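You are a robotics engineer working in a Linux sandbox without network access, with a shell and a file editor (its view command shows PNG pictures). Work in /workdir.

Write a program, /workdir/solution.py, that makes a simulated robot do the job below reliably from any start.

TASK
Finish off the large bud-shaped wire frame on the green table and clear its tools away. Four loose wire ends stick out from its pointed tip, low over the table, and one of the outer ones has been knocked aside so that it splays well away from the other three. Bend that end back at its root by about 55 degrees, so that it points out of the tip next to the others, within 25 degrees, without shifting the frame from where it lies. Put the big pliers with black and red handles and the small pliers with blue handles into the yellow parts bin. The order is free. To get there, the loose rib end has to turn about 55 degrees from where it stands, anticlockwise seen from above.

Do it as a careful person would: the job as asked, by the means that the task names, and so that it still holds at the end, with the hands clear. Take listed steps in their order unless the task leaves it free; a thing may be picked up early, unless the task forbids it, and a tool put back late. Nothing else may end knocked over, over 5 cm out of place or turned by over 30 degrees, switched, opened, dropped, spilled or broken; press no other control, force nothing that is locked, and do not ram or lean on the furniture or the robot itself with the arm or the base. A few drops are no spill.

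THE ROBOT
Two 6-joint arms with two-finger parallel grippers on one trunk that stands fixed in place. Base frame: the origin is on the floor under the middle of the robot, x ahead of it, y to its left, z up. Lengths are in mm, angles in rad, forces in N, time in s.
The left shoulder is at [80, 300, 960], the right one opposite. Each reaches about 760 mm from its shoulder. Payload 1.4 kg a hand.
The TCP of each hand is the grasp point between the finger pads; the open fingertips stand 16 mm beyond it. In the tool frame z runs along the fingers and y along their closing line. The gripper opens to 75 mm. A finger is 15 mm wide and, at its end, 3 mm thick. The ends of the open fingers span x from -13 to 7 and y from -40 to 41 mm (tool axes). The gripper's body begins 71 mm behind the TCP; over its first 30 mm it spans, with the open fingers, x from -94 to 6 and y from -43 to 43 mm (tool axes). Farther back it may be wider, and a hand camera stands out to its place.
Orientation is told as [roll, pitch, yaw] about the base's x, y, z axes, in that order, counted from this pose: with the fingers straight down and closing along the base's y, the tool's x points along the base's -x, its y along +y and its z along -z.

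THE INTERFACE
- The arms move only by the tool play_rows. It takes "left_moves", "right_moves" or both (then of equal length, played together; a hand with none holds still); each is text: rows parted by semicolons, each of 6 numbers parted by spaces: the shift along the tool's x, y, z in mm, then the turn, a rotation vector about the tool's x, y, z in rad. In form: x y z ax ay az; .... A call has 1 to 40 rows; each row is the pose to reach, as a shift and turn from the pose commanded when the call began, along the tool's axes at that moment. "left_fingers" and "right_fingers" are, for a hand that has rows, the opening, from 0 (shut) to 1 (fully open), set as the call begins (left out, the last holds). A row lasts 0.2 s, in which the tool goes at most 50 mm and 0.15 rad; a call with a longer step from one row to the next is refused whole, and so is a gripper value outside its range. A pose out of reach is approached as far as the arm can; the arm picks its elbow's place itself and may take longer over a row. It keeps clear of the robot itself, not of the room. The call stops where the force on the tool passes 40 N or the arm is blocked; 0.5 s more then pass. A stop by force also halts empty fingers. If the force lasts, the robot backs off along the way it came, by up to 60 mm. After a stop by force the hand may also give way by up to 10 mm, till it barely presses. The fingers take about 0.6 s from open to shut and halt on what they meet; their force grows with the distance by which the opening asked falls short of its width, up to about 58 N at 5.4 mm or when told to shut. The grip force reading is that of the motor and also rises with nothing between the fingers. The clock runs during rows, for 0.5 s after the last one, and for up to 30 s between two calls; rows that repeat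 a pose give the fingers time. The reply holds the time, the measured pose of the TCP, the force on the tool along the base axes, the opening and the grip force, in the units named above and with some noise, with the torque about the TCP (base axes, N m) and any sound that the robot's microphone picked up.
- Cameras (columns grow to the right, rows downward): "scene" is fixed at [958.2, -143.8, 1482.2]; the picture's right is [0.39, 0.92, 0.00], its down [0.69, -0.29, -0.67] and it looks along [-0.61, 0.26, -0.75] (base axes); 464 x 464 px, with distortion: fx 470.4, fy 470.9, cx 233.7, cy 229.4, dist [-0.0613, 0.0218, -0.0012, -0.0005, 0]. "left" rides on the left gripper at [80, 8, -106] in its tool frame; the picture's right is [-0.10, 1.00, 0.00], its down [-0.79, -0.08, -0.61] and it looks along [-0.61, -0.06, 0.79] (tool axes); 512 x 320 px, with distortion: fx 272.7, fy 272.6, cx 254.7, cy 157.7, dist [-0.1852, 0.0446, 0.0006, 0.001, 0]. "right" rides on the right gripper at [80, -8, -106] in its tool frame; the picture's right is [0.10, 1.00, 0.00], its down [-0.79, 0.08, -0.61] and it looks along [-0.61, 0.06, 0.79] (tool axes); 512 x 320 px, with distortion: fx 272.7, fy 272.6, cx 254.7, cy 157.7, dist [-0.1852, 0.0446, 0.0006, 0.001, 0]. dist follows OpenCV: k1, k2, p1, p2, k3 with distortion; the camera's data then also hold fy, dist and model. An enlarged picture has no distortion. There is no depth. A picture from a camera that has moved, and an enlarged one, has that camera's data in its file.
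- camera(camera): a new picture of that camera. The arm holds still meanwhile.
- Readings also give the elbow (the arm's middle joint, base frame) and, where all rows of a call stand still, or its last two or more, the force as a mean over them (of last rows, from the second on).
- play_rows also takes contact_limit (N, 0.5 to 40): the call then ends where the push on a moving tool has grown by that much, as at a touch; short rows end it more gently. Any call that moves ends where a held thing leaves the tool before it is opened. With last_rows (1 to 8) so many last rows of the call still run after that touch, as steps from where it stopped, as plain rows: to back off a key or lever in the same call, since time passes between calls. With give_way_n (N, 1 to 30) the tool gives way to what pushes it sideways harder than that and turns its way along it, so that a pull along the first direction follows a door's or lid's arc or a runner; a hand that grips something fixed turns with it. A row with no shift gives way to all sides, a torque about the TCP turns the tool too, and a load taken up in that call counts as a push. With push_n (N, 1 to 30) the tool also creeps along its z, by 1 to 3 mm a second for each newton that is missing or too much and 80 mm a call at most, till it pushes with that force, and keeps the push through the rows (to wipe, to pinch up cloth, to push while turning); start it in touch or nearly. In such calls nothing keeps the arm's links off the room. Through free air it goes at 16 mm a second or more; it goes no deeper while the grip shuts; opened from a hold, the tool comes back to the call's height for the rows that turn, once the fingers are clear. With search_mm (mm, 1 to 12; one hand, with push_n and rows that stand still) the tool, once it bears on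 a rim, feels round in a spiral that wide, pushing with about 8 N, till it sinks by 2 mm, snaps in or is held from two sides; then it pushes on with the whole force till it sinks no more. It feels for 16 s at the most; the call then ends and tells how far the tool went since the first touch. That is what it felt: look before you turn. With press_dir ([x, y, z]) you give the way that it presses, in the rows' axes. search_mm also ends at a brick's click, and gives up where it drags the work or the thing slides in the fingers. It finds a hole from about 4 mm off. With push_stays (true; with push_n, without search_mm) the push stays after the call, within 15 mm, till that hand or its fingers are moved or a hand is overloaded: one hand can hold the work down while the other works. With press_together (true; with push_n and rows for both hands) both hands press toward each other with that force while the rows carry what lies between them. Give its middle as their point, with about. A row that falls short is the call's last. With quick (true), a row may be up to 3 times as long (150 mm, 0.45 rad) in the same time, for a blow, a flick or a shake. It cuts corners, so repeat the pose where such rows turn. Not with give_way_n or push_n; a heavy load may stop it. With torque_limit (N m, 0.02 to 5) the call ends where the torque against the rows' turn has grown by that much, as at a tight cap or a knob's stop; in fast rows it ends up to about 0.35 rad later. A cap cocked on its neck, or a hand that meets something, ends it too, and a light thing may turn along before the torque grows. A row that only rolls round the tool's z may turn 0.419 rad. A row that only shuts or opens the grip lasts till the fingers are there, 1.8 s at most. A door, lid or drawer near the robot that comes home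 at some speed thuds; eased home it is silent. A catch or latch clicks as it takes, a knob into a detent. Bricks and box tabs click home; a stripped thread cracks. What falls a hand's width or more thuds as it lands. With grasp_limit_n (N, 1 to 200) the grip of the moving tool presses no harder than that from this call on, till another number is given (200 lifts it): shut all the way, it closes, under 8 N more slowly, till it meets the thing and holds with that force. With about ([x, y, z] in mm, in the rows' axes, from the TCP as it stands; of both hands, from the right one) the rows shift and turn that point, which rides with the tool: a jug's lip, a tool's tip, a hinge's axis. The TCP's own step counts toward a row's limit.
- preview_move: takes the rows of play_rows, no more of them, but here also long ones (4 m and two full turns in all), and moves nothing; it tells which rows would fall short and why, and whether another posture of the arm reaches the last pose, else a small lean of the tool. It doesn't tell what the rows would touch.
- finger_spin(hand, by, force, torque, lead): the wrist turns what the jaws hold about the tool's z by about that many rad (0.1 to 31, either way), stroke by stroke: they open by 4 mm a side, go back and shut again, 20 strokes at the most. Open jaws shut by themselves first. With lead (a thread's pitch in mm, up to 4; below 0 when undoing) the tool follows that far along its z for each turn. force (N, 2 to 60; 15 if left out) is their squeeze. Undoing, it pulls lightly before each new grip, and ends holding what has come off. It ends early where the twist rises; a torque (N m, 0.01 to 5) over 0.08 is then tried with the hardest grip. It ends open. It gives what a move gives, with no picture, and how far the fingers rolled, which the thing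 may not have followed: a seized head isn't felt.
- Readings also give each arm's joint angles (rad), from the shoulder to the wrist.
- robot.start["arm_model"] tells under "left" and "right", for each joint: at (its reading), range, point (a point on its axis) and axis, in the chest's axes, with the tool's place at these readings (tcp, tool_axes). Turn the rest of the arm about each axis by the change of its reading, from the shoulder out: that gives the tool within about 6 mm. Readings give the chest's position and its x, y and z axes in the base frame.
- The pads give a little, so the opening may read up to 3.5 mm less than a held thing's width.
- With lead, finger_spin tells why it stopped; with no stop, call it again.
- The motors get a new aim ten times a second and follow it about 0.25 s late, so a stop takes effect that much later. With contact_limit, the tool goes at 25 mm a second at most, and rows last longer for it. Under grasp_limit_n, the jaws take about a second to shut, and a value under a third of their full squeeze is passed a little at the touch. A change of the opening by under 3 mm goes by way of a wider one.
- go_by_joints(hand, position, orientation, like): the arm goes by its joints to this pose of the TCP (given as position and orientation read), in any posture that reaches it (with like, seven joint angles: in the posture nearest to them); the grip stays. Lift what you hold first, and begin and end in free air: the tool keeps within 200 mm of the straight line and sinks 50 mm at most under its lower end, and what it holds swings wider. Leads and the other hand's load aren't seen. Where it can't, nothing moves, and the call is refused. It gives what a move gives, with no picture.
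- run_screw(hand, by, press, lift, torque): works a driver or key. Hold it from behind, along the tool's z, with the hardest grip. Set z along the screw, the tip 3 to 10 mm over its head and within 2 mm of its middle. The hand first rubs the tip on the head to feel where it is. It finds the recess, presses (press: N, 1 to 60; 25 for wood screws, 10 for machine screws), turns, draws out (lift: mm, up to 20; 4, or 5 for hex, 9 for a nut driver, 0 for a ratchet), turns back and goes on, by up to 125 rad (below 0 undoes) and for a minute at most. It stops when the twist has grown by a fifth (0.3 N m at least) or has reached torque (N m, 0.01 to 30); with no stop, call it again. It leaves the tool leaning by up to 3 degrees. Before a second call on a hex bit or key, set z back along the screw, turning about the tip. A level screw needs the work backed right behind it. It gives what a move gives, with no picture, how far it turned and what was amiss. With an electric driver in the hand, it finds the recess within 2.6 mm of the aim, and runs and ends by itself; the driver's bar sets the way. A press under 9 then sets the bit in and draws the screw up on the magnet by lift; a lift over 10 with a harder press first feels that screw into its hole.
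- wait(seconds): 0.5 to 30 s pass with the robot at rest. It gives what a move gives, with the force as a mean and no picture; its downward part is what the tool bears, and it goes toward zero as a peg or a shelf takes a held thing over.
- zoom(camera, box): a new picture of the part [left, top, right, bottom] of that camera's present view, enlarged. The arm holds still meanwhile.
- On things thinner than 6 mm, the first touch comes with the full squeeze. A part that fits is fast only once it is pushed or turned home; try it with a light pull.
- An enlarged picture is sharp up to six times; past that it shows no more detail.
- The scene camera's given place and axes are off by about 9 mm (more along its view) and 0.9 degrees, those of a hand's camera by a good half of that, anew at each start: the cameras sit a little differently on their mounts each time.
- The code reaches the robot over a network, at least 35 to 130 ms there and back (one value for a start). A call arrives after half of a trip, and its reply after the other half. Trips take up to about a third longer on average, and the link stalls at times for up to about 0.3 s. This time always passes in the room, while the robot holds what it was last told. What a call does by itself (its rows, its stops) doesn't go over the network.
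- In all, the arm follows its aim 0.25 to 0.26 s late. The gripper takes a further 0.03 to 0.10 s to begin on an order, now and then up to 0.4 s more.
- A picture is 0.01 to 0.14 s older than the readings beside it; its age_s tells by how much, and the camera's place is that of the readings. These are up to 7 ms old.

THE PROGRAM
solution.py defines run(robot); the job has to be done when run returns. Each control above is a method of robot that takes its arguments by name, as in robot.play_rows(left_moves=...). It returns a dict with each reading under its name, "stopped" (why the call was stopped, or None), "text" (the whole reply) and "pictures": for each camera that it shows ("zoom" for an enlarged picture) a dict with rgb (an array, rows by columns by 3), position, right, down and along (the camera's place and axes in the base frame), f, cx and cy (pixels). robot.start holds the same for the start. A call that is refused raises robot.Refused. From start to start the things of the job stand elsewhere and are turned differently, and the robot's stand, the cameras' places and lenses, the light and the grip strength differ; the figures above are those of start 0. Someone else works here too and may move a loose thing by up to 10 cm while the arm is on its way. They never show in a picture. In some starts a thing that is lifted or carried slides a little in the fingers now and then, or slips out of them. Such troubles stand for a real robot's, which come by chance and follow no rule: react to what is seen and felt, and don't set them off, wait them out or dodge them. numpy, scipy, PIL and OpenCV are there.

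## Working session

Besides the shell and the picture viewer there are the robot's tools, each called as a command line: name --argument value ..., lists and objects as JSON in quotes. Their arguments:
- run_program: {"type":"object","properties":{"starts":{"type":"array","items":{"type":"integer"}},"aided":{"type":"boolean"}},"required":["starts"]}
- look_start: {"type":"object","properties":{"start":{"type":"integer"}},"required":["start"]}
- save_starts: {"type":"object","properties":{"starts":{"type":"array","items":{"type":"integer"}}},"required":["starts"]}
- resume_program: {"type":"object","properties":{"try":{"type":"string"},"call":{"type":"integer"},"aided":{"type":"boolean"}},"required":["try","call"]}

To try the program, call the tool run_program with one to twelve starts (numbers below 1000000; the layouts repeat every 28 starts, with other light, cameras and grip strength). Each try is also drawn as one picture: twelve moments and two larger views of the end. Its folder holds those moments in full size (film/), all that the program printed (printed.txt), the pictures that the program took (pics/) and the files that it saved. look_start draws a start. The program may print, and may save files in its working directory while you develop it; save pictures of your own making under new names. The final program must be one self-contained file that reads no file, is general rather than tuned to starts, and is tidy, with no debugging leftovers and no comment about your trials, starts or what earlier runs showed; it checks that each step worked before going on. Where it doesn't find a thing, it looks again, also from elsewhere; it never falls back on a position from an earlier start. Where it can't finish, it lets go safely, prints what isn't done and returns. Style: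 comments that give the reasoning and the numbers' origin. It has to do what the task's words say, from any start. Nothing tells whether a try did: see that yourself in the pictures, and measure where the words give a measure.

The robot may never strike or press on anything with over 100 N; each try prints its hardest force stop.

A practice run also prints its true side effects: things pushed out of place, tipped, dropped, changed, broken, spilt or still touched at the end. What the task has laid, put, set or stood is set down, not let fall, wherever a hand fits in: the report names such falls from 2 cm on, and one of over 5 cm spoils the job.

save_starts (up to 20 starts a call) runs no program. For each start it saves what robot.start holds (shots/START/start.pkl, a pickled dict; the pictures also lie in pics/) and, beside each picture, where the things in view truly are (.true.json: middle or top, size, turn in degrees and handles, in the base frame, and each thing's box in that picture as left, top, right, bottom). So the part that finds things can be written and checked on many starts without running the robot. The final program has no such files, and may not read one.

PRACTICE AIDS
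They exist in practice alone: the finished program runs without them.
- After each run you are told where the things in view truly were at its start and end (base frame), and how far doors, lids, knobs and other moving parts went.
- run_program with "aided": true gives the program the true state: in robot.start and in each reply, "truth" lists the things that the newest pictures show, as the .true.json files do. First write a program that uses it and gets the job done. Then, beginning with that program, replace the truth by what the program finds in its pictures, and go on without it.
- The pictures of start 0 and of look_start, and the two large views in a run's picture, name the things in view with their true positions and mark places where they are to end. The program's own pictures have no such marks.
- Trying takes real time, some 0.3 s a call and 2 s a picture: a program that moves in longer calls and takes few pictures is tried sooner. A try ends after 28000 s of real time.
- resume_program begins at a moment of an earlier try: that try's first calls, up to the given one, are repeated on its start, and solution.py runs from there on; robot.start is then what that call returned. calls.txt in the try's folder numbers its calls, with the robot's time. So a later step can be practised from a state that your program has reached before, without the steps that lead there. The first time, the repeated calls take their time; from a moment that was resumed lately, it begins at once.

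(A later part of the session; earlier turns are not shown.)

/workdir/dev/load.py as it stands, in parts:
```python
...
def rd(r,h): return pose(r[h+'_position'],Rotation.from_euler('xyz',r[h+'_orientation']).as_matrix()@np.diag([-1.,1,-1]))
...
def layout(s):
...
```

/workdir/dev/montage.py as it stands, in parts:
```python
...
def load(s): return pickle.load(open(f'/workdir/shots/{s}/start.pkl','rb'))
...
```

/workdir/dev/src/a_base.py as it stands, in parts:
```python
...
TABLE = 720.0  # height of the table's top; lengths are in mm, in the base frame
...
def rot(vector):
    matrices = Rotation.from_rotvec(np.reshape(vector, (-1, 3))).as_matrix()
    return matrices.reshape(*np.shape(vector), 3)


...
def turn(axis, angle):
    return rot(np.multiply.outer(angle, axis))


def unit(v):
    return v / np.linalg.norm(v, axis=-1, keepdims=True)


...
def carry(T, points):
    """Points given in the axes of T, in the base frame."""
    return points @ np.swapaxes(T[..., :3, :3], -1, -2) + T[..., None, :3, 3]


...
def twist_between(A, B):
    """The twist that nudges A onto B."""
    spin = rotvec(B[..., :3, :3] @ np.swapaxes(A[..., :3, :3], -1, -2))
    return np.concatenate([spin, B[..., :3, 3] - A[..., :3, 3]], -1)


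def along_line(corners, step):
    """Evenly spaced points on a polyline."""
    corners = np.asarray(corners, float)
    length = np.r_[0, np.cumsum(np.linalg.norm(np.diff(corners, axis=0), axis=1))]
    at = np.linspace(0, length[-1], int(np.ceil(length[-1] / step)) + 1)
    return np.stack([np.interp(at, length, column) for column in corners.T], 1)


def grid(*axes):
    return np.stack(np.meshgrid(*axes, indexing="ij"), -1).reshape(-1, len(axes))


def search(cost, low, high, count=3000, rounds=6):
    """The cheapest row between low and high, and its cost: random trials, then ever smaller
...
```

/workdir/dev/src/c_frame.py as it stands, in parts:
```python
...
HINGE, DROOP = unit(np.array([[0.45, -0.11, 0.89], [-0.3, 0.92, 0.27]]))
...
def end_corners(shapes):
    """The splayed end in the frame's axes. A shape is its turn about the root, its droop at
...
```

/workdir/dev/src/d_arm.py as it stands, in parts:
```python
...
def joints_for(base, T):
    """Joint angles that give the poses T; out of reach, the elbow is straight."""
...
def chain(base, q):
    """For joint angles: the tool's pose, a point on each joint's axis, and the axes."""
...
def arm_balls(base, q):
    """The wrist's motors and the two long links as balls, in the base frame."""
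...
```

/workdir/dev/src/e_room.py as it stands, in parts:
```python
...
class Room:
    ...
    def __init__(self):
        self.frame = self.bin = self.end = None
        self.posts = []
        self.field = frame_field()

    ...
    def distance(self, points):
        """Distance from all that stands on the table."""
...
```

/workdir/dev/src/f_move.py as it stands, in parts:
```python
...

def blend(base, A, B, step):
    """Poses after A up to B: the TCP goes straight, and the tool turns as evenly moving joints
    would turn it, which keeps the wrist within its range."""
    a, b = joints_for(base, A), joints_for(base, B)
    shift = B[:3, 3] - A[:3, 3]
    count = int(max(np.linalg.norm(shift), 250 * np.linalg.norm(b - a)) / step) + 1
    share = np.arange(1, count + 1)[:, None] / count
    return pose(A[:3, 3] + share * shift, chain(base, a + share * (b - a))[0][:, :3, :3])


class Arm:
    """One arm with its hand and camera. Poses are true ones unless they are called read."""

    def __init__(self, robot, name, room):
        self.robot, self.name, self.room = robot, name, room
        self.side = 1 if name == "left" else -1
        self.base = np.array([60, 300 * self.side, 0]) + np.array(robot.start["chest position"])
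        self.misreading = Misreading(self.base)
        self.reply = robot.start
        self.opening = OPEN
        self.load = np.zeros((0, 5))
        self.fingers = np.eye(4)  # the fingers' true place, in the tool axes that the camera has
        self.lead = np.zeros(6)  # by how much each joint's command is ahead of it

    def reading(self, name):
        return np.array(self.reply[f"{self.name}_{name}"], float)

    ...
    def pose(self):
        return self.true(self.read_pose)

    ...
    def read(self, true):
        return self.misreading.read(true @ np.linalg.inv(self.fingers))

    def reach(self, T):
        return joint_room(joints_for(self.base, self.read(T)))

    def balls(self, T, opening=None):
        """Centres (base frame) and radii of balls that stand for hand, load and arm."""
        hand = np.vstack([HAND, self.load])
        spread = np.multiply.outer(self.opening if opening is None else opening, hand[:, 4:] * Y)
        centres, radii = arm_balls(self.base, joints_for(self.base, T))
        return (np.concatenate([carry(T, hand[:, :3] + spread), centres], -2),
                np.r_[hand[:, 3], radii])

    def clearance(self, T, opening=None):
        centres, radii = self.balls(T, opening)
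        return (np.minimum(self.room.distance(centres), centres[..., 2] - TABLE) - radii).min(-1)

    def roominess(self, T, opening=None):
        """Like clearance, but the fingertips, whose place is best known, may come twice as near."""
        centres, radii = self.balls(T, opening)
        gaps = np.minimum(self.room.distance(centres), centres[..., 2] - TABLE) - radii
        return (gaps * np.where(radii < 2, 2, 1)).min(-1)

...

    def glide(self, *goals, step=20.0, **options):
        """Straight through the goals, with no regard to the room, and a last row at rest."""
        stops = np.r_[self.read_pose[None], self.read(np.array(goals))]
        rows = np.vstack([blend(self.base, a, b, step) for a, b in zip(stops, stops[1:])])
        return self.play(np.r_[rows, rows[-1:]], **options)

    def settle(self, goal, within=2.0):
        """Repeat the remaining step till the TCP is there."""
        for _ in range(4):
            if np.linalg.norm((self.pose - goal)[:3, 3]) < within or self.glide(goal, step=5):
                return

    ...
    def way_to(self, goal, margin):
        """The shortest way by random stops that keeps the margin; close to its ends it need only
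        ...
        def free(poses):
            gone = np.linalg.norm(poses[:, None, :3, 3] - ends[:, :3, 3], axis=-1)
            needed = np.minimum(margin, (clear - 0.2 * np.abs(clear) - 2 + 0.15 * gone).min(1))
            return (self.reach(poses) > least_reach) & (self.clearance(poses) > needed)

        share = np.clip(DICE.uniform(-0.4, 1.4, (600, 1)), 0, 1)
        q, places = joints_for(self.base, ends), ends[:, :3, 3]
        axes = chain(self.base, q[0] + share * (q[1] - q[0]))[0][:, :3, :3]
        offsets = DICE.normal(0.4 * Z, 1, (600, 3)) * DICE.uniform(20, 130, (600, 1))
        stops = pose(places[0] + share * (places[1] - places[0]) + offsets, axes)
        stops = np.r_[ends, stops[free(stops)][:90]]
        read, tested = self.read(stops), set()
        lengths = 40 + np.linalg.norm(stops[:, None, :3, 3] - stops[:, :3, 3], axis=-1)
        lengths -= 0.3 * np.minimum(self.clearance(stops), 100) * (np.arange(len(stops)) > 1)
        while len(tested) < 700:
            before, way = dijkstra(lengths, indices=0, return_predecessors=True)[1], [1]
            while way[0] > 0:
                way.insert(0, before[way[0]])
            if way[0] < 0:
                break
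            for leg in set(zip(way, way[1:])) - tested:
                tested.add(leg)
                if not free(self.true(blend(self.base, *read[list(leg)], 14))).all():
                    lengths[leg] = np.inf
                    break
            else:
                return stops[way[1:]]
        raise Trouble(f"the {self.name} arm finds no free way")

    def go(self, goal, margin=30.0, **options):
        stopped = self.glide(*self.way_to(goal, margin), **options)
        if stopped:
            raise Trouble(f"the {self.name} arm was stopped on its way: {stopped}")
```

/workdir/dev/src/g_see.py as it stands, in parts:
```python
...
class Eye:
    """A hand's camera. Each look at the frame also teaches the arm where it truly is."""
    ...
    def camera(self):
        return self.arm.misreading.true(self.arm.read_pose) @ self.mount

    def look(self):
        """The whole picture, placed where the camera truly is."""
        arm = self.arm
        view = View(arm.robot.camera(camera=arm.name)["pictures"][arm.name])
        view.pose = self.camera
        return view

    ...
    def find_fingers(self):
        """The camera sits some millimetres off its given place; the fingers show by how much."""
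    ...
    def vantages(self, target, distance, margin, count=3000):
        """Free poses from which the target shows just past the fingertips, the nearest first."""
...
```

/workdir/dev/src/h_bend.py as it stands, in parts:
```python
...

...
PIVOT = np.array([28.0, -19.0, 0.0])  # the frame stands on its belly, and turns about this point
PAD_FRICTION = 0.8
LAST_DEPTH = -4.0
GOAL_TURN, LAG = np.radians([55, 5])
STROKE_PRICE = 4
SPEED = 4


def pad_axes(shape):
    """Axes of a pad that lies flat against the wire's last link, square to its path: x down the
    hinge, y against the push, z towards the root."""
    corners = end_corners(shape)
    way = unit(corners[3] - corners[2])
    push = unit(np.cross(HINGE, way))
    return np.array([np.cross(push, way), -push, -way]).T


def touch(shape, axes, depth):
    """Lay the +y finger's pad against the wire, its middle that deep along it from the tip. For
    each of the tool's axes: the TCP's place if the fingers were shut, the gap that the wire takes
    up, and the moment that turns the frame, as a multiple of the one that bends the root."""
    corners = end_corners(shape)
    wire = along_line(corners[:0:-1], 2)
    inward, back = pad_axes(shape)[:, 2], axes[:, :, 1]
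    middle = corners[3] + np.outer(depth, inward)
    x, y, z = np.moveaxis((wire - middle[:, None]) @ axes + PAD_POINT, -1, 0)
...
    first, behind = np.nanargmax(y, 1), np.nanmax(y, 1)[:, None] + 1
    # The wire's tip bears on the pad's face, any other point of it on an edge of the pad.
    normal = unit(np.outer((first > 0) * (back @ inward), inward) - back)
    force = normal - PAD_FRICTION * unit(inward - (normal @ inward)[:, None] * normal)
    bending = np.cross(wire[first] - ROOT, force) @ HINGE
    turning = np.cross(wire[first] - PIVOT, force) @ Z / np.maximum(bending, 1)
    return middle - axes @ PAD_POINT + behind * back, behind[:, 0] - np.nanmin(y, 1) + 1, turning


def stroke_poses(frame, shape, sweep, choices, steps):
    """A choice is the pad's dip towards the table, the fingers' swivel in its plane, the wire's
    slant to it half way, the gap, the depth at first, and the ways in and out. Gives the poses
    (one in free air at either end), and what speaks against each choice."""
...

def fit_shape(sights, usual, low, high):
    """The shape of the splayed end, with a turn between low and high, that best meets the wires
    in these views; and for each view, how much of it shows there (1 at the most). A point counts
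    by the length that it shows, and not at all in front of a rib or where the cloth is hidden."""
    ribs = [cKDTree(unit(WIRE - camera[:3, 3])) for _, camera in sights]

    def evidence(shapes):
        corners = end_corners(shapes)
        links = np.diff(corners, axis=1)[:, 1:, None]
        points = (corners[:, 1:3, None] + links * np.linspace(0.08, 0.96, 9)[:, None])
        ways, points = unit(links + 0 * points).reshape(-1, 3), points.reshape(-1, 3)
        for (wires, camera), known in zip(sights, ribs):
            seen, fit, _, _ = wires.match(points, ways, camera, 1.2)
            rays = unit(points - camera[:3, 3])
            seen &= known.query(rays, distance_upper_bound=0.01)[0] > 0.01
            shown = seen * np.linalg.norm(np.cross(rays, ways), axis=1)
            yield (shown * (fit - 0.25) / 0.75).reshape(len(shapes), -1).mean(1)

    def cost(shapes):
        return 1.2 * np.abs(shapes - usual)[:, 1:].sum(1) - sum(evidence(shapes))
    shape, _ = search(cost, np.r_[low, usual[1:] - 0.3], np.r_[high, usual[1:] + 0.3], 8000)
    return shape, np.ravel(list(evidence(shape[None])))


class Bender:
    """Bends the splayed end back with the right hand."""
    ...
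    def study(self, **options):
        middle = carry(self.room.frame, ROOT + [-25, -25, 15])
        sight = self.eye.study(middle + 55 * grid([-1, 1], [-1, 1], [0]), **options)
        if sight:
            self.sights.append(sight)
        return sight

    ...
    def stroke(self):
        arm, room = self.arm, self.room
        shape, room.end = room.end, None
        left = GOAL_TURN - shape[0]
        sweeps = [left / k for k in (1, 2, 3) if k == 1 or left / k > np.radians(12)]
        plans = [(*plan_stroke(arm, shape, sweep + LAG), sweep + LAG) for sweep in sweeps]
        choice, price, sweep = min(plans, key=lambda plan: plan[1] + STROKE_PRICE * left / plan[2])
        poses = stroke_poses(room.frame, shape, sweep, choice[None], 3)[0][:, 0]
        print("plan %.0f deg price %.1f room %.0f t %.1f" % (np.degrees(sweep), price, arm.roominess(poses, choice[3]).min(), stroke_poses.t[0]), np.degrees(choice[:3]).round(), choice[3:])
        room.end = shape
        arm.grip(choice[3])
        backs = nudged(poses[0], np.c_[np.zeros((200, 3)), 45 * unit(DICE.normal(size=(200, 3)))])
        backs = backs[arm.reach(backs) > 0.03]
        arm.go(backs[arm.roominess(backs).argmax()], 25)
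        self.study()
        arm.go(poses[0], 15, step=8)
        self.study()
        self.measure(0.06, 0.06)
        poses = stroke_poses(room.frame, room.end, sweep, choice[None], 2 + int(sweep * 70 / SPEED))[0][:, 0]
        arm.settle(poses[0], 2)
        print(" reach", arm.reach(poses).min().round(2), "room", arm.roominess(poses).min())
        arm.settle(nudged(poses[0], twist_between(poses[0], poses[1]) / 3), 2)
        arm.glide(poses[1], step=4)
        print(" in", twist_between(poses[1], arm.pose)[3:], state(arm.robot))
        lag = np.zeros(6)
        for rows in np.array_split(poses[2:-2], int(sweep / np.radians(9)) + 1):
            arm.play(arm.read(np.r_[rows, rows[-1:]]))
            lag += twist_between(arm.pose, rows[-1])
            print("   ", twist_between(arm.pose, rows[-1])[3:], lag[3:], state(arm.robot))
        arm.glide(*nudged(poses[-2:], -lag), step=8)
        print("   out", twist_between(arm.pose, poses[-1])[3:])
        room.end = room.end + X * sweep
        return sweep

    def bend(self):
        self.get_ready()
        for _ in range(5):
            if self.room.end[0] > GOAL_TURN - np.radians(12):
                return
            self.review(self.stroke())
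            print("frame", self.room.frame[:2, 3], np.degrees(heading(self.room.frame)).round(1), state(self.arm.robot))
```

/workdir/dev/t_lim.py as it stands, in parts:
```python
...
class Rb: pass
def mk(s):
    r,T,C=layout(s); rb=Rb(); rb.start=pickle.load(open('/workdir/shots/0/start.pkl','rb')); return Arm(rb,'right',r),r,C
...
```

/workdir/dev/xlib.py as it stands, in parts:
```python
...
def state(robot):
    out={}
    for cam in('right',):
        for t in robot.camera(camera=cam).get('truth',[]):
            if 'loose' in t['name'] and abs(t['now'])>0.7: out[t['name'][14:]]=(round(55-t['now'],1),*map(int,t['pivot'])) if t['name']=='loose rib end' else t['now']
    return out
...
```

View /workdir/viz/a.png

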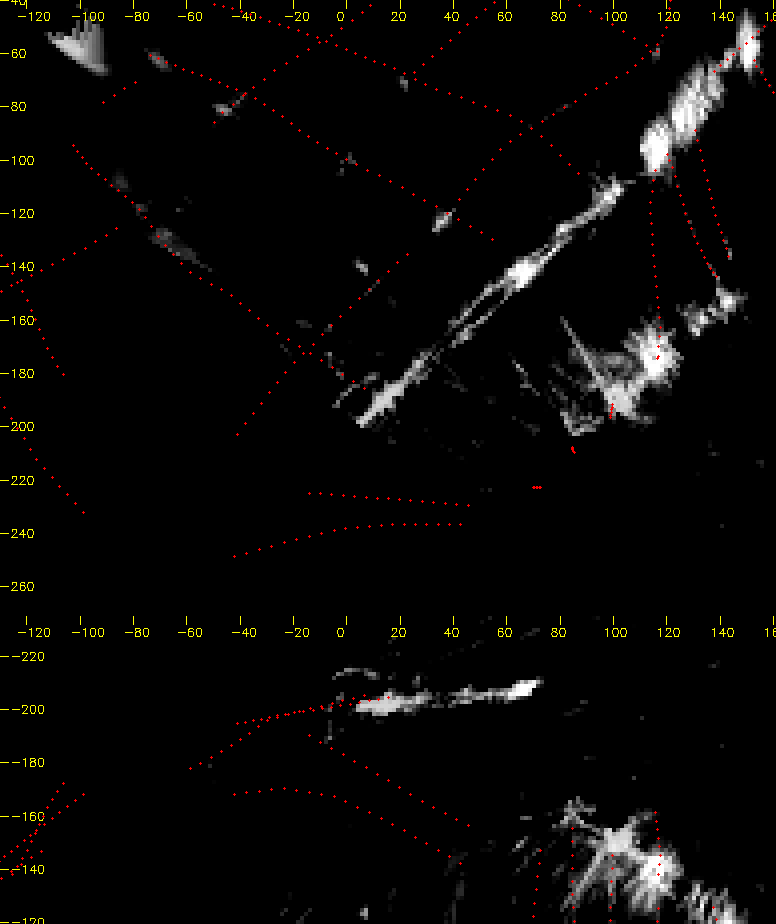

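```bash
cd /workdir/dev; cp src/h_bend.py h_bend_old.py; python3 - <<'E'
p='src/h_bend.py'; s=open(p).read()
a=s.index('PAD_POINT ='); b=s.index('def fit_shape')
s=s[:a]+'''PAD_POINT = np.array([-7.0, 0.0, 0.0])  # 11 mm or more inside every edge of the pad
GOAL_TURN, LAG = np.radians([55, 4])
STROKE_PRICE = 4
SPEED = 4
HOOP, HOOP_WAY = np.array([-206.0, 48.0, 158.0]), unit(np.array([0.05, -0.72, 0.69]))


def pad_axes(shape):
    """Axes of a pad that lies flat against the wire's last link, square to its path: x down the
    hinge, y against the push, z towards the root."""
    corners = end_corners(shape)
    way = unit(corners[3] - corners[2])
    push = unit(np.cross(HINGE, way))
    return np.array([np.cross(push, way), -push, -way]).T


def touch(shape, axes, depth):
    """Lay the +y finger's pad against the wire, its middle that deep along it from the tip. For
    each of the tool's axes: the TCP's place if the fingers were shut, and the gap that the wire
    takes up."""
    corners = end_corners(shape)
    middle = corners[3] + np.outer(depth, pad_axes(shape)[:, 2])
    wire = (along_line(corners[:0:-1], 2) - middle[:, None]) @ axes + PAD_POINT
    x, y, z = np.moveaxis(wire, -1, 0)
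    y = np.where((x < 6) & (z < 17) & (x > z - 24), y, np.nan)
    behind = np.nanmax(y, 1) + 1
    return middle - axes @ PAD_POINT + behind[:, None] * axes[:, :, 1], behind - np.nanmin(y, 1) + 1


def stroke_poses(frame, shape, sweep, choices, steps):
    """A choice is the pad's dip towards the table, the fingers' swivel in its plane, the wire's
    slant to it half way, the gap, the depth, and the ways in and out. Gives the poses (one in
    free air at either end), and what speaks against each choice."""
    dip, swivel, slant, gap, depth, *ways = choices.T
    pad = pad_axes(shape + X * sweep / 2) @ turn(Z, dip)
    axes = pad @ turn(X, slant) @ turn(Y, swivel)
    back = axes[:, :, 1]
    places, taken = map(np.array, zip(*(touch(shape + X * share * sweep, axes, depth)
                                        for share in np.linspace(0, 1, steps))))
    places = places - gap[:, None] / 2 * back
    spare = gap - taken.max(0)
    first, last = places[[0, -1]] + np.clip(spare / 2, 0, 10)[:, None] * back
    way_in, way_out = (-(pad @ turn(Y, -way))[:, :, 0] * 32 for way in ways)
    places = np.array([first + way_in, first, *places[1:], last, last + way_out])
    askew = np.arccos(np.cos(dip) * np.cos(np.abs(slant) + sweep / 2))
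    against = (askew / 0.55) ** 4 + (np.maximum(20 - spare, 0) / 3.5) ** 2 + ((10 - depth) / 5) ** 2
    return frame @ pose(places, axes), against


def plan_stroke(arm, shape, sweep):
    def cost(choices):
        poses, against = stroke_poses(arm.room.frame, shape, sweep, choices, 3)
        able = np.flatnonzero((arm.reach(poses[2]) > 0.04) & (against < 60))
        able = able[arm.reach(poses[:, able]).min(0) > 0.04] if len(able) else able
        room = np.full(len(choices), -99.0)
        if len(able):
            room[able] = arm.roominess(poses[:, able], choices[able, 3]).min(0)
            against[able] += 8 * np.maximum(0.3 - arm.reach(poses[:, able]).min(0), 0)
        return against + (np.maximum(22 - room, 0) / 4) ** 2
    return search(cost, [-0.7, 0, -0.7, 14, 0, 0, 0], [0.7, 1.3, 0.7, 50, 14, 1.4, 1.4], 5000, 8)


def hoop_grip(frame):
    across = unit(np.cross(HOOP_WAY, X))
    axes = np.array([-HOOP_WAY, np.cross(across, -HOOP_WAY), across]).T
    axes = axes * [1, -1, -1] @ turn(X, np.radians(HOOP_LEAN))
    return frame @ pose(HOOP - axes @ [-3, 0, 4], axes)


HOOP_LEAN = 35


def hold_frame(eye):
    arm, room = eye.arm, eye.room
    grip = hoop_grip(room.frame)
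    box = grip[:3, 3] + 70 * grid([-1, 1], [-1, 1], [-1, 1])
    arm.go(eye.vantages(grip[:3, 3], (330, 420), 60)[0], 50)
    eye.study(box, 0.6)
    eye.find_fingers()
    arm.grip(26)
    for back in 110, 45:
        arm.go(grip @ pose(-back * Z), 25)
        eye.study(box, 0.6)
    arm.settle(grip @ pose(-30 * Z))
    arm.glide(grip, step=5)
    arm.settle(grip, 1.5)
    eye.look()
    arm.grip(0, grasp_limit_n=15)
    print("held", arm.reading("grip_width"), arm.reading("grasp_force"), twist_between(grip, arm.pose)[3:])
    eye.look()


'''+s[b:]
s=s.replace(" t %.1f","").replace(", stroke_poses.t[0])",")")
s=s.replace('''        print(" reach", arm.reach(poses).min().round(2), "room", arm.roominess(poses).min())
''','')
s=s.replace('''            print("   ", twist_between(arm.pose, rows[-1])[3:], lag[3:], state(arm.robot))
''','''            print("   ", twist_between(arm.pose, rows[-1])[3:].round(), state(arm.robot))
''')
open(p,'w').write(s)
p='src/e_room.py'; s=open(p).read()
s=s.replace("self.posts = []\n","self.posts, self.arms = [], []\n")
open(p,'w').write(s)
p='src/f_move.py'; s=open(p).read()
s=s.replace('''    def clearance(self, T, opening=None):
        centres, radii = self.balls(T, opening)
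        return (np.minimum(self.room.distance(centres), centres[..., 2] - TABLE) - radii).min(-1)
''','''    def gaps(self, T, opening):
        """How far each ball is from the room and from the other arm, which is made of a few
        big balls: its own big ones, and 75 mm round its fingers and its camera."""
        centres, radii = self.balls(T, opening)
        gaps = np.minimum(self.room.distance(centres), centres[..., 2] - TABLE)
        for other in set(self.room.arms) - {self}:
            hand = carry(other.pose, np.array([(-30, 0, -30), (-45, 0, -100), (55, 0, -110)]))
            links = arm_balls(other.base, joints_for(other.base, other.pose))[0]
            near = cKDTree(np.r_[hand, links]).query(centres, distance_upper_bound=250)[0]
            gaps = np.minimum(gaps, near - 75)
        return gaps - radii, radii

    def clearance(self, T, opening=None):
        return self.gaps(T, opening)[0].min(-1)
''').replace('''        centres, radii = self.balls(T, opening)
        gaps = np.minimum(self.room.distance(centres), centres[..., 2] - TABLE) - radii
''','''        gaps, radii = self.gaps(T, opening)
''').replace('''        self.side = 1 if''','''        room.arms.append(self)
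        self.side = 1 if''')
open(p,'w').write(s)
E
cat > t_pt.py <<'E'
from t_lim import *
st=pickle.load(open('/workdir/shots/0/start.pkl','rb'))
print(hoop_grip(np.eye(4)))
for s in range(28):
    r,T,C=layout(s); rb=Rb(); rb.start=st; L=Arm(rb,'left',r); g=hoop_grip(r.frame)
    P=g@pose(np.outer([0,-45,-110],Z)); print(s,L.reach(P),L.clearance(P,26).round(),end=' | ' if s%3<2 else '\n')
print()
for s in (13,4,0,3,6,24,26,15,17,11,9,20):
    arm,r,C=mk(s); t=time.time(); o=[]
    for a,b in((0,20),(0,30),(30,59),(20,59),(0,59)):
        sh=np.radians([a,0,0]); c,p=plan_stroke(arm,sh,np.radians(b-a)); P=stroke_poses(r.frame,sh,np.radians(b-a),c[None],3)[0][:,0]
        o.append('%4.1f r%2.0f %3d %2d %3d g%2d d%2d'%(p,arm.roominess(P,c[3]).min(),*np.degrees(c[:3]),*c[3:5]))
    print('%2d'%s,*o,'%.0fs'%(time.time()-t),sep=' | ')
E
python3 t_pt.py
```

```text
[[  -0.05    0.82   -0.57 -203.86]
 [   0.72   -0.37   -0.59   52.51]
 [  -0.69   -0.44   -0.57  158.21]
 [   0.      0.      0.      1.  ]]
0 [-0.65 -0.73 -0.81] [-34. -20.   8.] | 1 [-0.65 -0.72 -0.8 ] [-34. -20.   8.] | 2 [-0.71 -0.77 -0.84] [-34. -20.   8.]
3 [-0.58 -0.66 -0.76] [-34. -20.   8.] | 4 [-0.72 -0.79 -0.87] [-34. -20.   8.] | 5 [-0.58 -0.67 -0.76] [-34. -20.   8.]
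6 [-0.65 -0.71 -0.79] [-34. -20.   8.] | 7 [-0.7  -0.76 -0.83] [-34. -20.   8.] | 8 [-0.33 -0.65 -0.87] [-34. -20.   8.]
9 [-0.82 -0.87 -0.93] [-34. -20.   8.] | 10 [-0.58 -0.66 -0.76] [-34. -20.   8.] | 11 [-0.76 -0.81 -0.88] [-34. -20.   8.]
12 [-0.65 -0.73 -0.81] [-34. -20.   8.] | 13 [-0.17 -0.4  -0.86] [-34. -20.   8.] | 14 [-0.65 -0.73 -0.81] [-34. -20.   8.]
15 [-0.66 -0.73 -0.81] [-34. -20.   8.] | 16 [-0.28 -0.69 -0.8 ] [-34. -20.   8.] | 17 [-0.62 -0.69 -0.78] [-34. -20.   8.]
18 [-0.58 -0.66 -0.76] [-34. -20.   8.] | 19 [-0.69 -0.76 -0.85] [-34. -20.   8.] | 20 [-0.63 -0.71 -0.8 ] [-34. -20.   8.]
21 [-0.35 -0.67 -0.89] [-34. -20.   8.] | 22 [-0.74 -0.8  -0.88] [-34. -20.   8.] | 23 [-0.73 -0.79 -0.87] [-34. -20.   8.]
24 [-0.59 -0.66 -0.75] [-34. -20.   8.] | 25 [-0.29 -0.7  -0.82] [-34. -20.   8.] | 26 [-0.65 -0.72 -0.8 ] [-34. -20.   8.]
27 [-0.61 -0.79 -0.87] [-34. -20.   8.] | 
13 |  3.9 r19  38 51   7 g35 d 6 |  4.9 r17  36 48   5 g35 d 5 | 11.1 r 9   3 34   5 g28 d 7 | 11.8 r 9   5 30   0 g28 d 6 | 17.7 r 7  25 34   0 g29 d 4 | 21s
 4 |  6.2 r14  34 47   0 g41 d 9 |  7.5 r14  35 44   1 g25 d 7 |  6.8 r16 -40 27  -4 g49 d 5 | 12.1 r 8   6 27   0 g28 d 7 | 20.4 r 6  33 30   0 g31 d 8 | 16s
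 0 |  8.5 r15  21 35 -30 g43 d 4 | 10.9 r12  21 32 -23 g40 d 6 |  7.0 r15 -40 26  -4 g48 d 6 | 13.3 r12 -10 25   1 g20 d 0 | 21.6 r 5  15 24  -5 g30 d11 | 17s
 3 |  9.8 r14  18 32 -31 g33 d 6 | 12.3 r11  16 29 -24 g33 d 8 |  7.1 r15 -40 26  -4 g48 d 6 | 13.7 r11 -11 25   0 g20 d 1 | 23.8 r 4  16 22  -3 g35 d12 | 14s
 6 | 20.8 r 8 -28  0 -28 g44 d 0 | 26.5 r 5 -24  6 -24 g31 d 0 | 17.3 r 7  -9 20  21 g34 d 8 | 19.8 r 8 -40 22   0 g49 d 2 | 52.0 r-5   7 12   4 g35 d14 | 9s
24 | 18.8 r 8  -2 16 -29 g31 d 0 | 26.5 r 4  -8 13 -22 g28 d 0 | 17.4 r 9  -7 21  18 g27 d 3 | 20.4 r 9 -16 22   9 g22 d 0 | 49.0 r-5   8 13   5 g49 d13 | 10s
26 | 15.7 r 9  10 24 -29 g40 d 6 | 20.3 r 7   8 22 -23 g38 d 4 | 14.1 r11  -7 22  17 g26 d 1 | 14.7 r13 -40 23  -6 g49 d 0 | 39.7 r-2   7 16   0 g31 d11 | 11s
15 | 18.5 r 8  -2 16 -30 g31 d 0 | 23.8 r 7   0 18 -25 g26 d 0 | 15.2 r 8  -9 21  21 g34 d 5 | 20.0 r 6 -37 23  -1 g27 d 3 | 46.0 r-4   9 14   3 g47 d13 | 13s
17 | 14.6 r 9  17 29 -28 g34 d10 | 16.1 r 8  14 27 -22 g44 d 6 |  7.6 r14 -40 26  -5 g47 d 8 | 14.1 r11  -9 23   6 g22 d 1 | 30.1 r 2  12 20  -2 g31 d12 | 15s
11 | 13.6 r11  14 28 -28 g49 d 4 | 18.4 r 9   7 24 -26 g30 d 0 | 11.7 r14 -39 26  -3 g50 d 1 | 16.8 r 7  -7 21  11 g38 d 3 | 36.2 r-1  11 17   0 g40 d13 | 13s
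 9 | 10.7 r14  30 44 -16 g34 d 2 | 16.4 r 8  25 39 -12 g33 d 3 | 35.1 r 1   4 29  24 g31 d 0 | 35.0 r 1   3 30  19 g32 d 0 | 46.2 r-3  16 29   3 g27 d 0 | 14s
20 | 11.9 r13  35 49  14 g35 d 2 | 17.8 r12  39 43  21 g30 d 2 | 12.0 r11 -35 24 -15 g47 d 6 | 23.8 r 8 -39 19 -23 g50 d 3 | 62.3 r-8  26 26  12 g41 d 7 | 18s
```

```bash
cd /workdir/dev; python3 - <<'E'
p='src/h_bend.py'; s=open(p).read()
s=s.replace("np.radians(HOOP_LEAN)","-np.radians(HOOP_LEAN)").replace("np.radians([55, 4])","np.radians([52, 4])")
s=s.replace("def touch(shape, axes, depth):","def touch(shape, axes, depth, shut):")
s=s.replace("    y = np.where((x < 6) & (z < 17) & (x > z - 24), y, np.nan)\n","""    y = y + shut[:, None] * (6 - 0.21 * z)
    y = np.where((x < 6) & (z < 17) & (x > z - 24), y, np.nan)
""")
s=s.replace("axes, depth)\n","axes, depth, gap == 0)\n").replace("spare = gap - taken.max(0)","spare = np.where(gap == 0, 20, gap - taken.max(0))")
s=s.replace("""    return search(cost, [-0.7, 0, -0.7, 14, 0, 0, 0], [0.7, 1.3, 0.7, 50, 14, 1.4, 1.4], 5000, 8)
""","""    plans = [search(cost, [-0.7, 0, -0.7, least, 0, 0, 0], [0.7, 1.4, 0.7, most, 14, 1.4, 1.4], 3000, 8)
             for least, most in ((0, 0), (14, 50))]
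    return min(plans, key=lambda plan: plan[1])
""")
open(p,'w').write(s)
E
sed -i 's/((0,20),(0,30),(30,59),(20,59),(0,59))/((0,20),(0,30),(26,56),(16,56),(0,56))/' t_pt.py; python3 t_pt.py
```

```text
[[  -0.05    0.82    0.57 -208.44]
 [   0.72    0.43   -0.55   52.35]
 [  -0.69    0.39   -0.61  158.37]
 [   0.      0.      0.      1.  ]]
0 [0.8  0.73 0.68] [-12.  31.  92.] | 1 [1.05 0.95 0.88] [-12.  31.  92.] | 2 [0.87 0.81 0.78] [-12.  31.  92.]
3 [0.91 0.81 0.73] [-12.  31.  92.] | 4 [0.66 0.62 0.62] [-12.  31.  92.] | 5 [0.87 0.78 0.7 ] [-12.  31.  92.]
6 [1.08 0.99 0.91] [-12.  31.  92.] | 7 [0.99 0.92 0.87] [-12.  31.  92.] | 8 [0.49 0.45 0.47] [-12.  31.  92.]
9 [0.72 0.71 0.49] [-12.  31.  92.] | 10 [0.89 0.79 0.71] [-12.  31.  92.] | 11 [0.87 0.83 0.83] [-12.  31.  92.]
12 [0.82 0.74 0.69] [-12.  31.  92.] | 13 [0.42 0.38 0.4 ] [-12.  31.  92.] | 14 [0.83 0.75 0.7 ] [-12.  31.  92.]
15 [1.01 0.93 0.86] [-12.  31.  92.] | 16 [0.57 0.5  0.48] [-12.  31.  92.] | 17 [0.94 0.85 0.77] [-12.  31.  92.]
18 [0.89 0.8  0.72] [-12.  31.  92.] | 19 [0.68 0.62 0.6 ] [-12.  31.  92.] | 20 [0.73 0.65 0.61] [-12.  31.  92.]
21 [0.47 0.44 0.48] [-12.  31.  92.] | 22 [0.63 0.59 0.61] [-12.  31.  92.] | 23 [0.7  0.65 0.66] [-12.  31.  92.]
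24 [1.14 1.03 0.93] [-12.  31.  92.] | 25 [0.55 0.49 0.47] [-12.  31.  92.] | 26 [0.99 0.9  0.83] [-12.  31.  92.]
27 [0.59 0.55 0.57] [-12.  31.  92.] | 
13 |  3.9 r19  38 52   6 g49 d 6 |  4.9 r17  35 48   4 g37 d 5 |  0.3 r21  15 28  -1 g 0 d10 |  2.3 r19  19 31  -9 g 0 d 8 | 14.6 r14  27 36 -19 g 0 d 1 | 36s
 4 |  6.1 r15  34 48   0 g40 d 8 |  7.4 r14  35 44   1 g24 d 9 |  0.6 r19  11 27  -1 g 0 d 9 |  4.6 r16  16 29  -8 g 0 d10 | 17.1 r 7  24 30  -1 g32 d10 | 27s
 0 |  8.8 r14  19 33 -32 g34 d 5 | 10.7 r11  21 32 -22 g46 d 6 |  3.3 r16   5 25   0 g 0 d 8 |  9.2 r12   7 26  -7 g 0 d 9 | 20.7 r 5  17 24  -6 g33 d11 | 26s
 3 |  9.9 r12  17 30 -30 g38 d 6 | 14.8 r 8  21 30 -20 g48 d 9 |  5.0 r16 -16 27  -6 g 0 d 3 | 10.7 r13  -1 24   0 g21 d 2 | 24.7 r 3  13 23  -5 g40 d 7 | 26s
 6 | 21.1 r 8 -27  1 -27 g35 d 0 | 26.1 r 6 -28  4 -26 g35 d 0 | 10.5 r13 -27 25   0 g 0 d 1 | 18.8 r 9 -28 21  -6 g 0 d 0 | 49.2 r-5  -2 14   0 g34 d 3 | 17s
24 | 20.4 r 7  -9 12 -29 g32 d 0 | 26.1 r 5 -28  4 -24 g39 d 0 |  9.6 r13 -26 25   0 g 0 d 1 | 17.8 r 8 -24 20  -5 g 0 d 1 | 47.7 r-4   2 14   0 g27 d 9 | 19s
26 | 14.9 r10  10 24 -30 g34 d 5 | 20.4 r 6   8 22 -21 g44 d 4 |  7.0 r16 -26 25  -2 g 0 d 1 | 14.7 r10 -25 21  -8 g 0 d 0 | 37.4 r-1  10 17  -2 g33 d13 | 19s
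15 | 21.7 r 8 -29  0 -30 g41 d 1 | 24.7 r 5  -9 13 -32 g 0 d 2 |  8.4 r14 -25 25  -2 g 0 d 3 | 15.6 r10 -24 21  -5 g 0 d 0 | 44.2 r-4   9 15   0 g40 d13 | 17s
17 | 11.7 r11  16 29 -28 g46 d 7 | 15.3 r 9  16 27 -21 g46 d 8 |  5.8 r16 -26 25  -9 g 0 d 3 | 12.7 r11 -10 23  -6 g 0 d 0 | 28.5 r 2  13 21  -4 g33 d13 | 19s
11 | 13.7 r12  13 28 -31 g33 d 5 | 17.4 r 9  11 25 -24 g32 d 4 |  7.2 r15 -26 25  -6 g 0 d 2 | 14.3 r10 -22 22  -7 g 0 d 0 | 33.9 r-0  12 18  -1 g40 d14 | 17s
 9 | 11.0 r13  30 44 -17 g26 d 4 | 16.1 r10  29 40 -20 g 0 d 1 | 23.4 r 5   8 27  16 g 0 d 0 | 25.3 r 4  12 28   8 g 0 d 0 | 43.5 r-2  19 30  -5 g 0 d 2 | 21s
20 | 12.3 r13  37 48  14 g31 d 2 | 17.8 r11  33 44  18 g35 d 0 | 13.6 r11 -35 22 -20 g50 d 6 | 25.8 r 9 -40 15 -26 g49 d 1 | 57.8 r-4  39 25  25 g 0 d 6 | 22s
```

```bash
cd /workdir/dev; sed -i 's/    return min(plans, key=lambda plan: plan\[1\])$/    plan_stroke.all = plans\n&/' src/h_bend.py; cat > t_pt.py <<'E'
from t_lim import *
for s in (13,4,0,3,6,24,26,15,17,11,9,20,7,1):
    arm,r,C=mk(s); t=time.time(); o=[]
    for a,b in((0,15),(0,25)):
        sh=np.radians([a,0,0]); plan_stroke(arm,sh,np.radians(b-a))
        for c,p in plan_stroke.all:
            P=stroke_poses(r.frame,sh,np.radians(b-a),c[None],3)[0][:,0]
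            o.append('%4.1f r%2.0f %3d %2d %3d g%2d d%2d'%(p,arm.roominess(P,c[3]).min(),*np.degrees(c[:3]),*c[3:5]))
    print('%2d'%s,*o,sep=' | ')
E
python3 t_pt.py
```

```text
13 | 14.4 r15  30 46 -40 g 0 d 2 |  3.5 r19  38 52   5 g33 d 7 | 13.6 r14  15 32 -39 g 0 d 5 |  4.3 r19  37 49   7 g35 d 6
 4 | 14.5 r15  31 46 -39 g 0 d 2 |  5.9 r16  37 48   5 g29 d11 | 13.4 r15  17 33 -39 g 0 d 4 |  6.7 r15  37 46   0 g22 d 8
 0 | 16.3 r12  25 42 -40 g 0 d 3 |  8.1 r16  22 36 -33 g47 d 3 | 13.6 r14  15 31 -39 g 0 d 5 |  9.1 r13  21 33 -25 g49 d 5
 3 | 17.7 r10  20 36 -40 g 0 d 6 | 10.7 r16  20 35 -35 g33 d 4 | 15.0 r12  12 28 -39 g 0 d 6 | 11.1 r13  19 32 -28 g36 d 5
 6 | 21.0 r 8 -27  0 -38 g 0 d 2 | 17.3 r10   0 17 -33 g31 d 1 | 24.9 r 8 -31  1 -35 g 0 d 0 | 22.0 r 7  -3 15 -25 g27 d 1
24 | 20.6 r 9 -28  0 -39 g 0 d 1 | 17.2 r 9   3 19 -32 g32 d 4 | 23.2 r 7 -10 12 -35 g 0 d 2 | 21.7 r 6  -2 16 -25 g34 d 0
26 | 20.4 r10 -27  0 -39 g 0 d 0 | 17.4 r 8  20 28 -29 g48 d 9 | 19.1 r 9  -2 18 -37 g 0 d 2 | 17.7 r10   6 23 -28 g29 d 2
15 | 21.4 r 8 -26  1 -39 g 0 d 3 | 16.0 r11   6 22 -34 g32 d 3 | 21.5 r10  -4 17 -37 g 0 d 0 | 21.4 r 6   4 19 -24 g46 d 2
17 | 20.2 r 8  17 33 -40 g 0 d 7 | 10.8 r11  15 28 -31 g48 d 6 | 17.4 r10   5 23 -38 g 0 d 3 | 14.5 r10  16 28 -26 g39 d 7
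11 | 20.3 r10 -26  1 -40 g 0 d 0 | 15.9 r 9   6 23 -35 g36 d 3 | 17.8 r10   6 24 -38 g 0 d 5 | 15.8 r10  11 26 -27 g42 d 2
 9 | 13.3 r13  31 44 -29 g 0 d 0 |  9.9 r15  30 45 -18 g40 d 1 | 14.7 r11  29 41 -23 g 0 d 1 | 13.5 r10  29 42 -14 g27 d 6
20 | 18.4 r 7  40 49   0 g 0 d 2 | 10.1 r14  36 51  12 g36 d 3 | 21.3 r 7  40 45   5 g 0 d 1 | 14.2 r13  35 47  17 g37 d 0
 7 |  9.8 r15  10 22 -35 g 0 d 2 |  4.6 r15  27 29   1 g37 d 8 |  9.3 r15  12 22 -27 g 0 d 0 |  4.8 r17  15 22 -15 g38 d 3
 1 |  8.7 r16  10 20 -31 g 0 d 0 |  2.4 r17  28 26   6 g46 d 9 |  9.0 r16  12 21 -25 g 0 d 0 |  2.9 r17  26 24   7 g41 d 6
```

```bash
cd /workdir/dev; cat > fake.py <<'E'
exec(open('/workdir/dev/load.py').read())
class Fake:
    def __init__(s,start):
        s.start=pickle.load(open(f'/workdir/shots/{start}/start.pkl','rb')); s.cmd={h:rd(s.start,h) for h in('left','right')}; s.w={'left':75,'right':75}; s.rows=0; s.calls=0
    def play_rows(s,**kw):
        s.calls+=1
        for h in s.cmd:
            if h+'_moves' in kw:
                R=np.array([r.split() for r in kw[h+'_moves'].split(';')],float); s.rows+=len(R)
                d=np.diff(np.vstack([0*R[:1],R]),axis=0); assert np.linalg.norm(d[:,:3],axis=1).max()<50 and np.linalg.norm(d[:,3:],axis=1).max()<0.15,(d.round(2))
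                s.cmd[h]=s.cmd[h]@pose(R[-1,:3],rot(R[-1,3:]))
            if h+'_fingers' in kw: s.w[h]=75*kw[h+'_fingers']
        r={'stopped':None}
        for h in s.cmd:
            r[h+'_position']=s.cmd[h][:3,3]; r[h+'_orientation']=Rotation.from_matrix(s.cmd[h][:3,:3]*[-1,1,-1]).as_euler('xyz'); r[h+'_grip_width']=s.w[h]; r[h+'_grasp_force']=0
        return r
def state(r): return ''
def world(s):
    room,T,C=layout(s); rb=Fake(s); return room,rb,Arm(rb,'left',room),Arm(rb,'right',room),T,C
E
cat > t_fb.py <<'E'
exec(open('/workdir/dev/fake.py').read())
Eye.study=lambda s,*a,**k:True; Eye.find_fingers=lambda s:True; Eye.look=lambda s:0; Bender.measure=lambda *a:0
_w=Arm.way_to
def w(s,g,m):
    t=time.time()
    try: r=_w(s,g,m)
    except Trouble: print('  FAIL ends',s.clearance(np.array([s.pose,g])),s.reach(np.array([s.pose,g])),m,np.linalg.norm((s.pose-g)[:3,3])); return g[None]
    if time.time()-t>3 or len(r)>3: print('  way',len(r),'%.1fs'%(time.time()-t))
    return r
Arm.way_to=w
import builtins
def print(*a,**k):
    if str(a[0])[:4] in('plan','  FA','  wa','lay ','TROU'): builtins.print(*a,**k)
for s in map(int,sys.argv[1:]):
    room,rb,L,R,T,C=world(s); t=time.time()
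    try:
        R.glide(pose([330,-300,960],R.pose[:3,:3])); hold_frame(Eye(L)); Bender(Eye(R)).bend()
    except Trouble as e: print('TROUBLE',e)
    print('lay ',s,rb.calls,rb.rows,'%.0fs'%(time.time()-t))
E
python3 t_fb.py 6 24 9 & python3 t_fb.py 20 15 13 > /tmp/o2; wait; cat /tmp/o2
```

```text
plan 21 deg price 20.5 room 7 [ -3.  15. -27.] [38.31  0.07  0.45  0.3 ]
  FAIL ends [52.19 29.65] [0.81 0.1 ] 25 274.4231530200544
plan 19 deg price 5.6 room 17 [-26.  19. -11.] [0.   1.98 0.44 0.54]
lay  6 58 380 37s
plan 21 deg price 19.6 room 7 [ -3.  15. -28.] [30.7   1.85  0.42  0.41]
  FAIL ends [67.66 29.74] [0.78 0.11] 25 221.43558483445273
plan 19 deg price 5.5 room 15 [-27.  18. -13.] [0.   4.17 0.61 0.43]
  way 3 3.7s
lay  24 57 369 36s
plan 21 deg price 11.1 room 13 [ 31.  44. -16.] [29.89  4.01  1.01  0.86]
plan 19 deg price 7.4 room 15 [10. 31. 12.] [40.25  0.    0.35  1.26]
lay  9 55 362 36s
plan 21 deg price 12.5 room 13 [35. 48. 15.] [35.23  3.17  0.74  0.73]
  way 3 3.1s
plan 19 deg price 14.5 room 13 [-33.  15. -34.] [36.22  5.3   0.26  0.67]
lay  20 61 404 42s
plan 21 deg price 18.5 room 8 [  1.  19. -30.] [31.16  2.34  0.48  0.47]
plan 19 deg price 4.8 room 17 [-22.  20. -13.] [0.   2.93 0.49 0.03]
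lay  15 59 371 33s
plan 30 deg price 4.9 room 18 [36. 49.  4.] [41.38  4.96  0.37  0.39]
plan 26 deg price 0.1 room 22 [13. 29.  0.] [0.   9.62 0.31 0.62]
lay  13 55 346 42s
```

```bash
cd /workdir/dev; python3 - <<'E'
p='src/f_move.py'; s=open(p).read()
a=s.index('def blend('); b=s.index('class Arm')
s=s[:a]+'''def blend(base, A, B, step, straight):
    """Poses after A up to B, as evenly moving joints pass them, which keeps them within their
    ranges. If straight, the TCP is put on the line from A to B."""
    a, b = joints_for(base, A), joints_for(base, B)
    shift = B[:3, 3] - A[:3, 3]
    count = int(max(np.linalg.norm(shift), 250 * np.linalg.norm(b - a)) / step) + 1
    share = np.arange(1, count + 1)[:, None] / count
    poses = chain(base, a + share * (b - a))[0]
    return pose(A[:3, 3] + share * shift, poses[:, :3, :3]) if straight else poses


'''+s[b:]
s=s.replace('''    def glide(self, *goals, step=20.0, **options):
        """Straight through the goals,''','''    def glide(self, *goals, step=20.0, straight=True, **options):
        """Through the goals,''').replace("blend(self.base, a, b, step) for","blend(self.base, a, b, step, straight) for")
s=s.replace("blend(self.base, *read[list(leg)], 14)","blend(self.base, *read[list(leg)], 12, False)")
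s=s.replace("self.glide(*self.way_to(goal, margin), **options)","self.glide(*self.way_to(goal, margin), straight=False, **options)")
s=s.replace("DICE.uniform(20, 130, (600, 1))","np.geomspace(12, 130, 600)[:, None]").replace("stops[free(stops)][:90]]","DICE.permutation(stops[free(stops)])[:120]]")
open(p,'w').write(s)
E
python3 t_fb.py 6 24 26 11 & python3 t_fb.py 24 6 17 20 > /tmp/o2; wait; cat /tmp/o2
```

```text
plan 21 deg price 21.6 room 8 [-29.   1. -29.] [40.92  0.15  0.73  0.59]
  FAIL ends [53.88 25.35] [0.83 0.55] 25 249.5613384226462
  FAIL ends [17.25 56.77] [0.63 0.83] 30 254.97728117641884
plan 19 deg price 5.4 room 16 [-26.  18. -12.] [0.   2.74 0.4  0.55]
  way 2 5.4s
lay  6 58 365 52s
plan 21 deg price 19.6 room 8 [ -2.  17. -29.] [30.41  0.8   0.38  0.53]
plan 19 deg price 5.6 room 15 [-25.  18. -13.] [0.   4.81 0.46 1.16]
  way 4 4.4s
lay  24 56 371 37s
plan 21 deg price 16.7 room 9 [ 11.  25. -27.] [49.09  3.06  0.52  0.83]
  FAIL ends [43.81 25.92] [1.08 0.06] 25 248.9694908522451
  FAIL ends [ 5.86 43.06] [0.37 1.08] 30 232.58528743688547
plan 19 deg price 4.4 room 16 [-18.  21. -14.] [0.   3.84 0.29 0.07]
lay  26 58 375 39s
plan 21 deg price 14.4 room 10 [ 17.  28. -27.] [44.93  8.35  0.36  0.64]
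plan 19 deg price 4.3 room 17 [-17.  21. -15.] [0.   3.48 0.35 1.13]
lay  11 55 366 33s
plan 21 deg price 21.1 room 6 [  3.  18. -27.] [38.    4.13  0.5   0.35]
  FAIL ends [45.84 23.26] [0.87 0.08] 25 274.47135808450287
  FAIL ends [10.77 48.8 ] [0.2  0.87] 30 266.77233064503815
plan 19 deg price 5.3 room 17 [-26.  19. -12.] [0.   1.86 0.42 1.26]
  way 2 4.5s
lay  24 58 390 52s
plan 21 deg price 19.8 room 7 [ -5.  14. -27.] [33.88  0.03  0.41  0.45]
plan 19 deg price 5.5 room 16 [-26.  18. -12.] [0.   3.58 0.47 0.69]
  FAIL ends [17.87 91.9 ] [0.53 0.73] 30 248.83305570267197
lay  6 56 360 39s
plan 21 deg price 12.7 room 12 [ 16.  30. -31.] [33.14  7.55  0.55  0.85]
plan 19 deg price 2.0 room 17 [ 2. 24. -2.] [32.41  9.35  0.08  0.78]
  way 3 4.6s
lay  17 58 372 44s
plan 21 deg price 12.9 room 14 [38. 48. 15.] [29.59  1.57  0.59  0.66]
plan 19 deg price 16.2 room 15 [-37.  13. -35.] [35.37  1.17  0.27  0.38]
  way 2 3.3s
lay  20 57 366 47s
```

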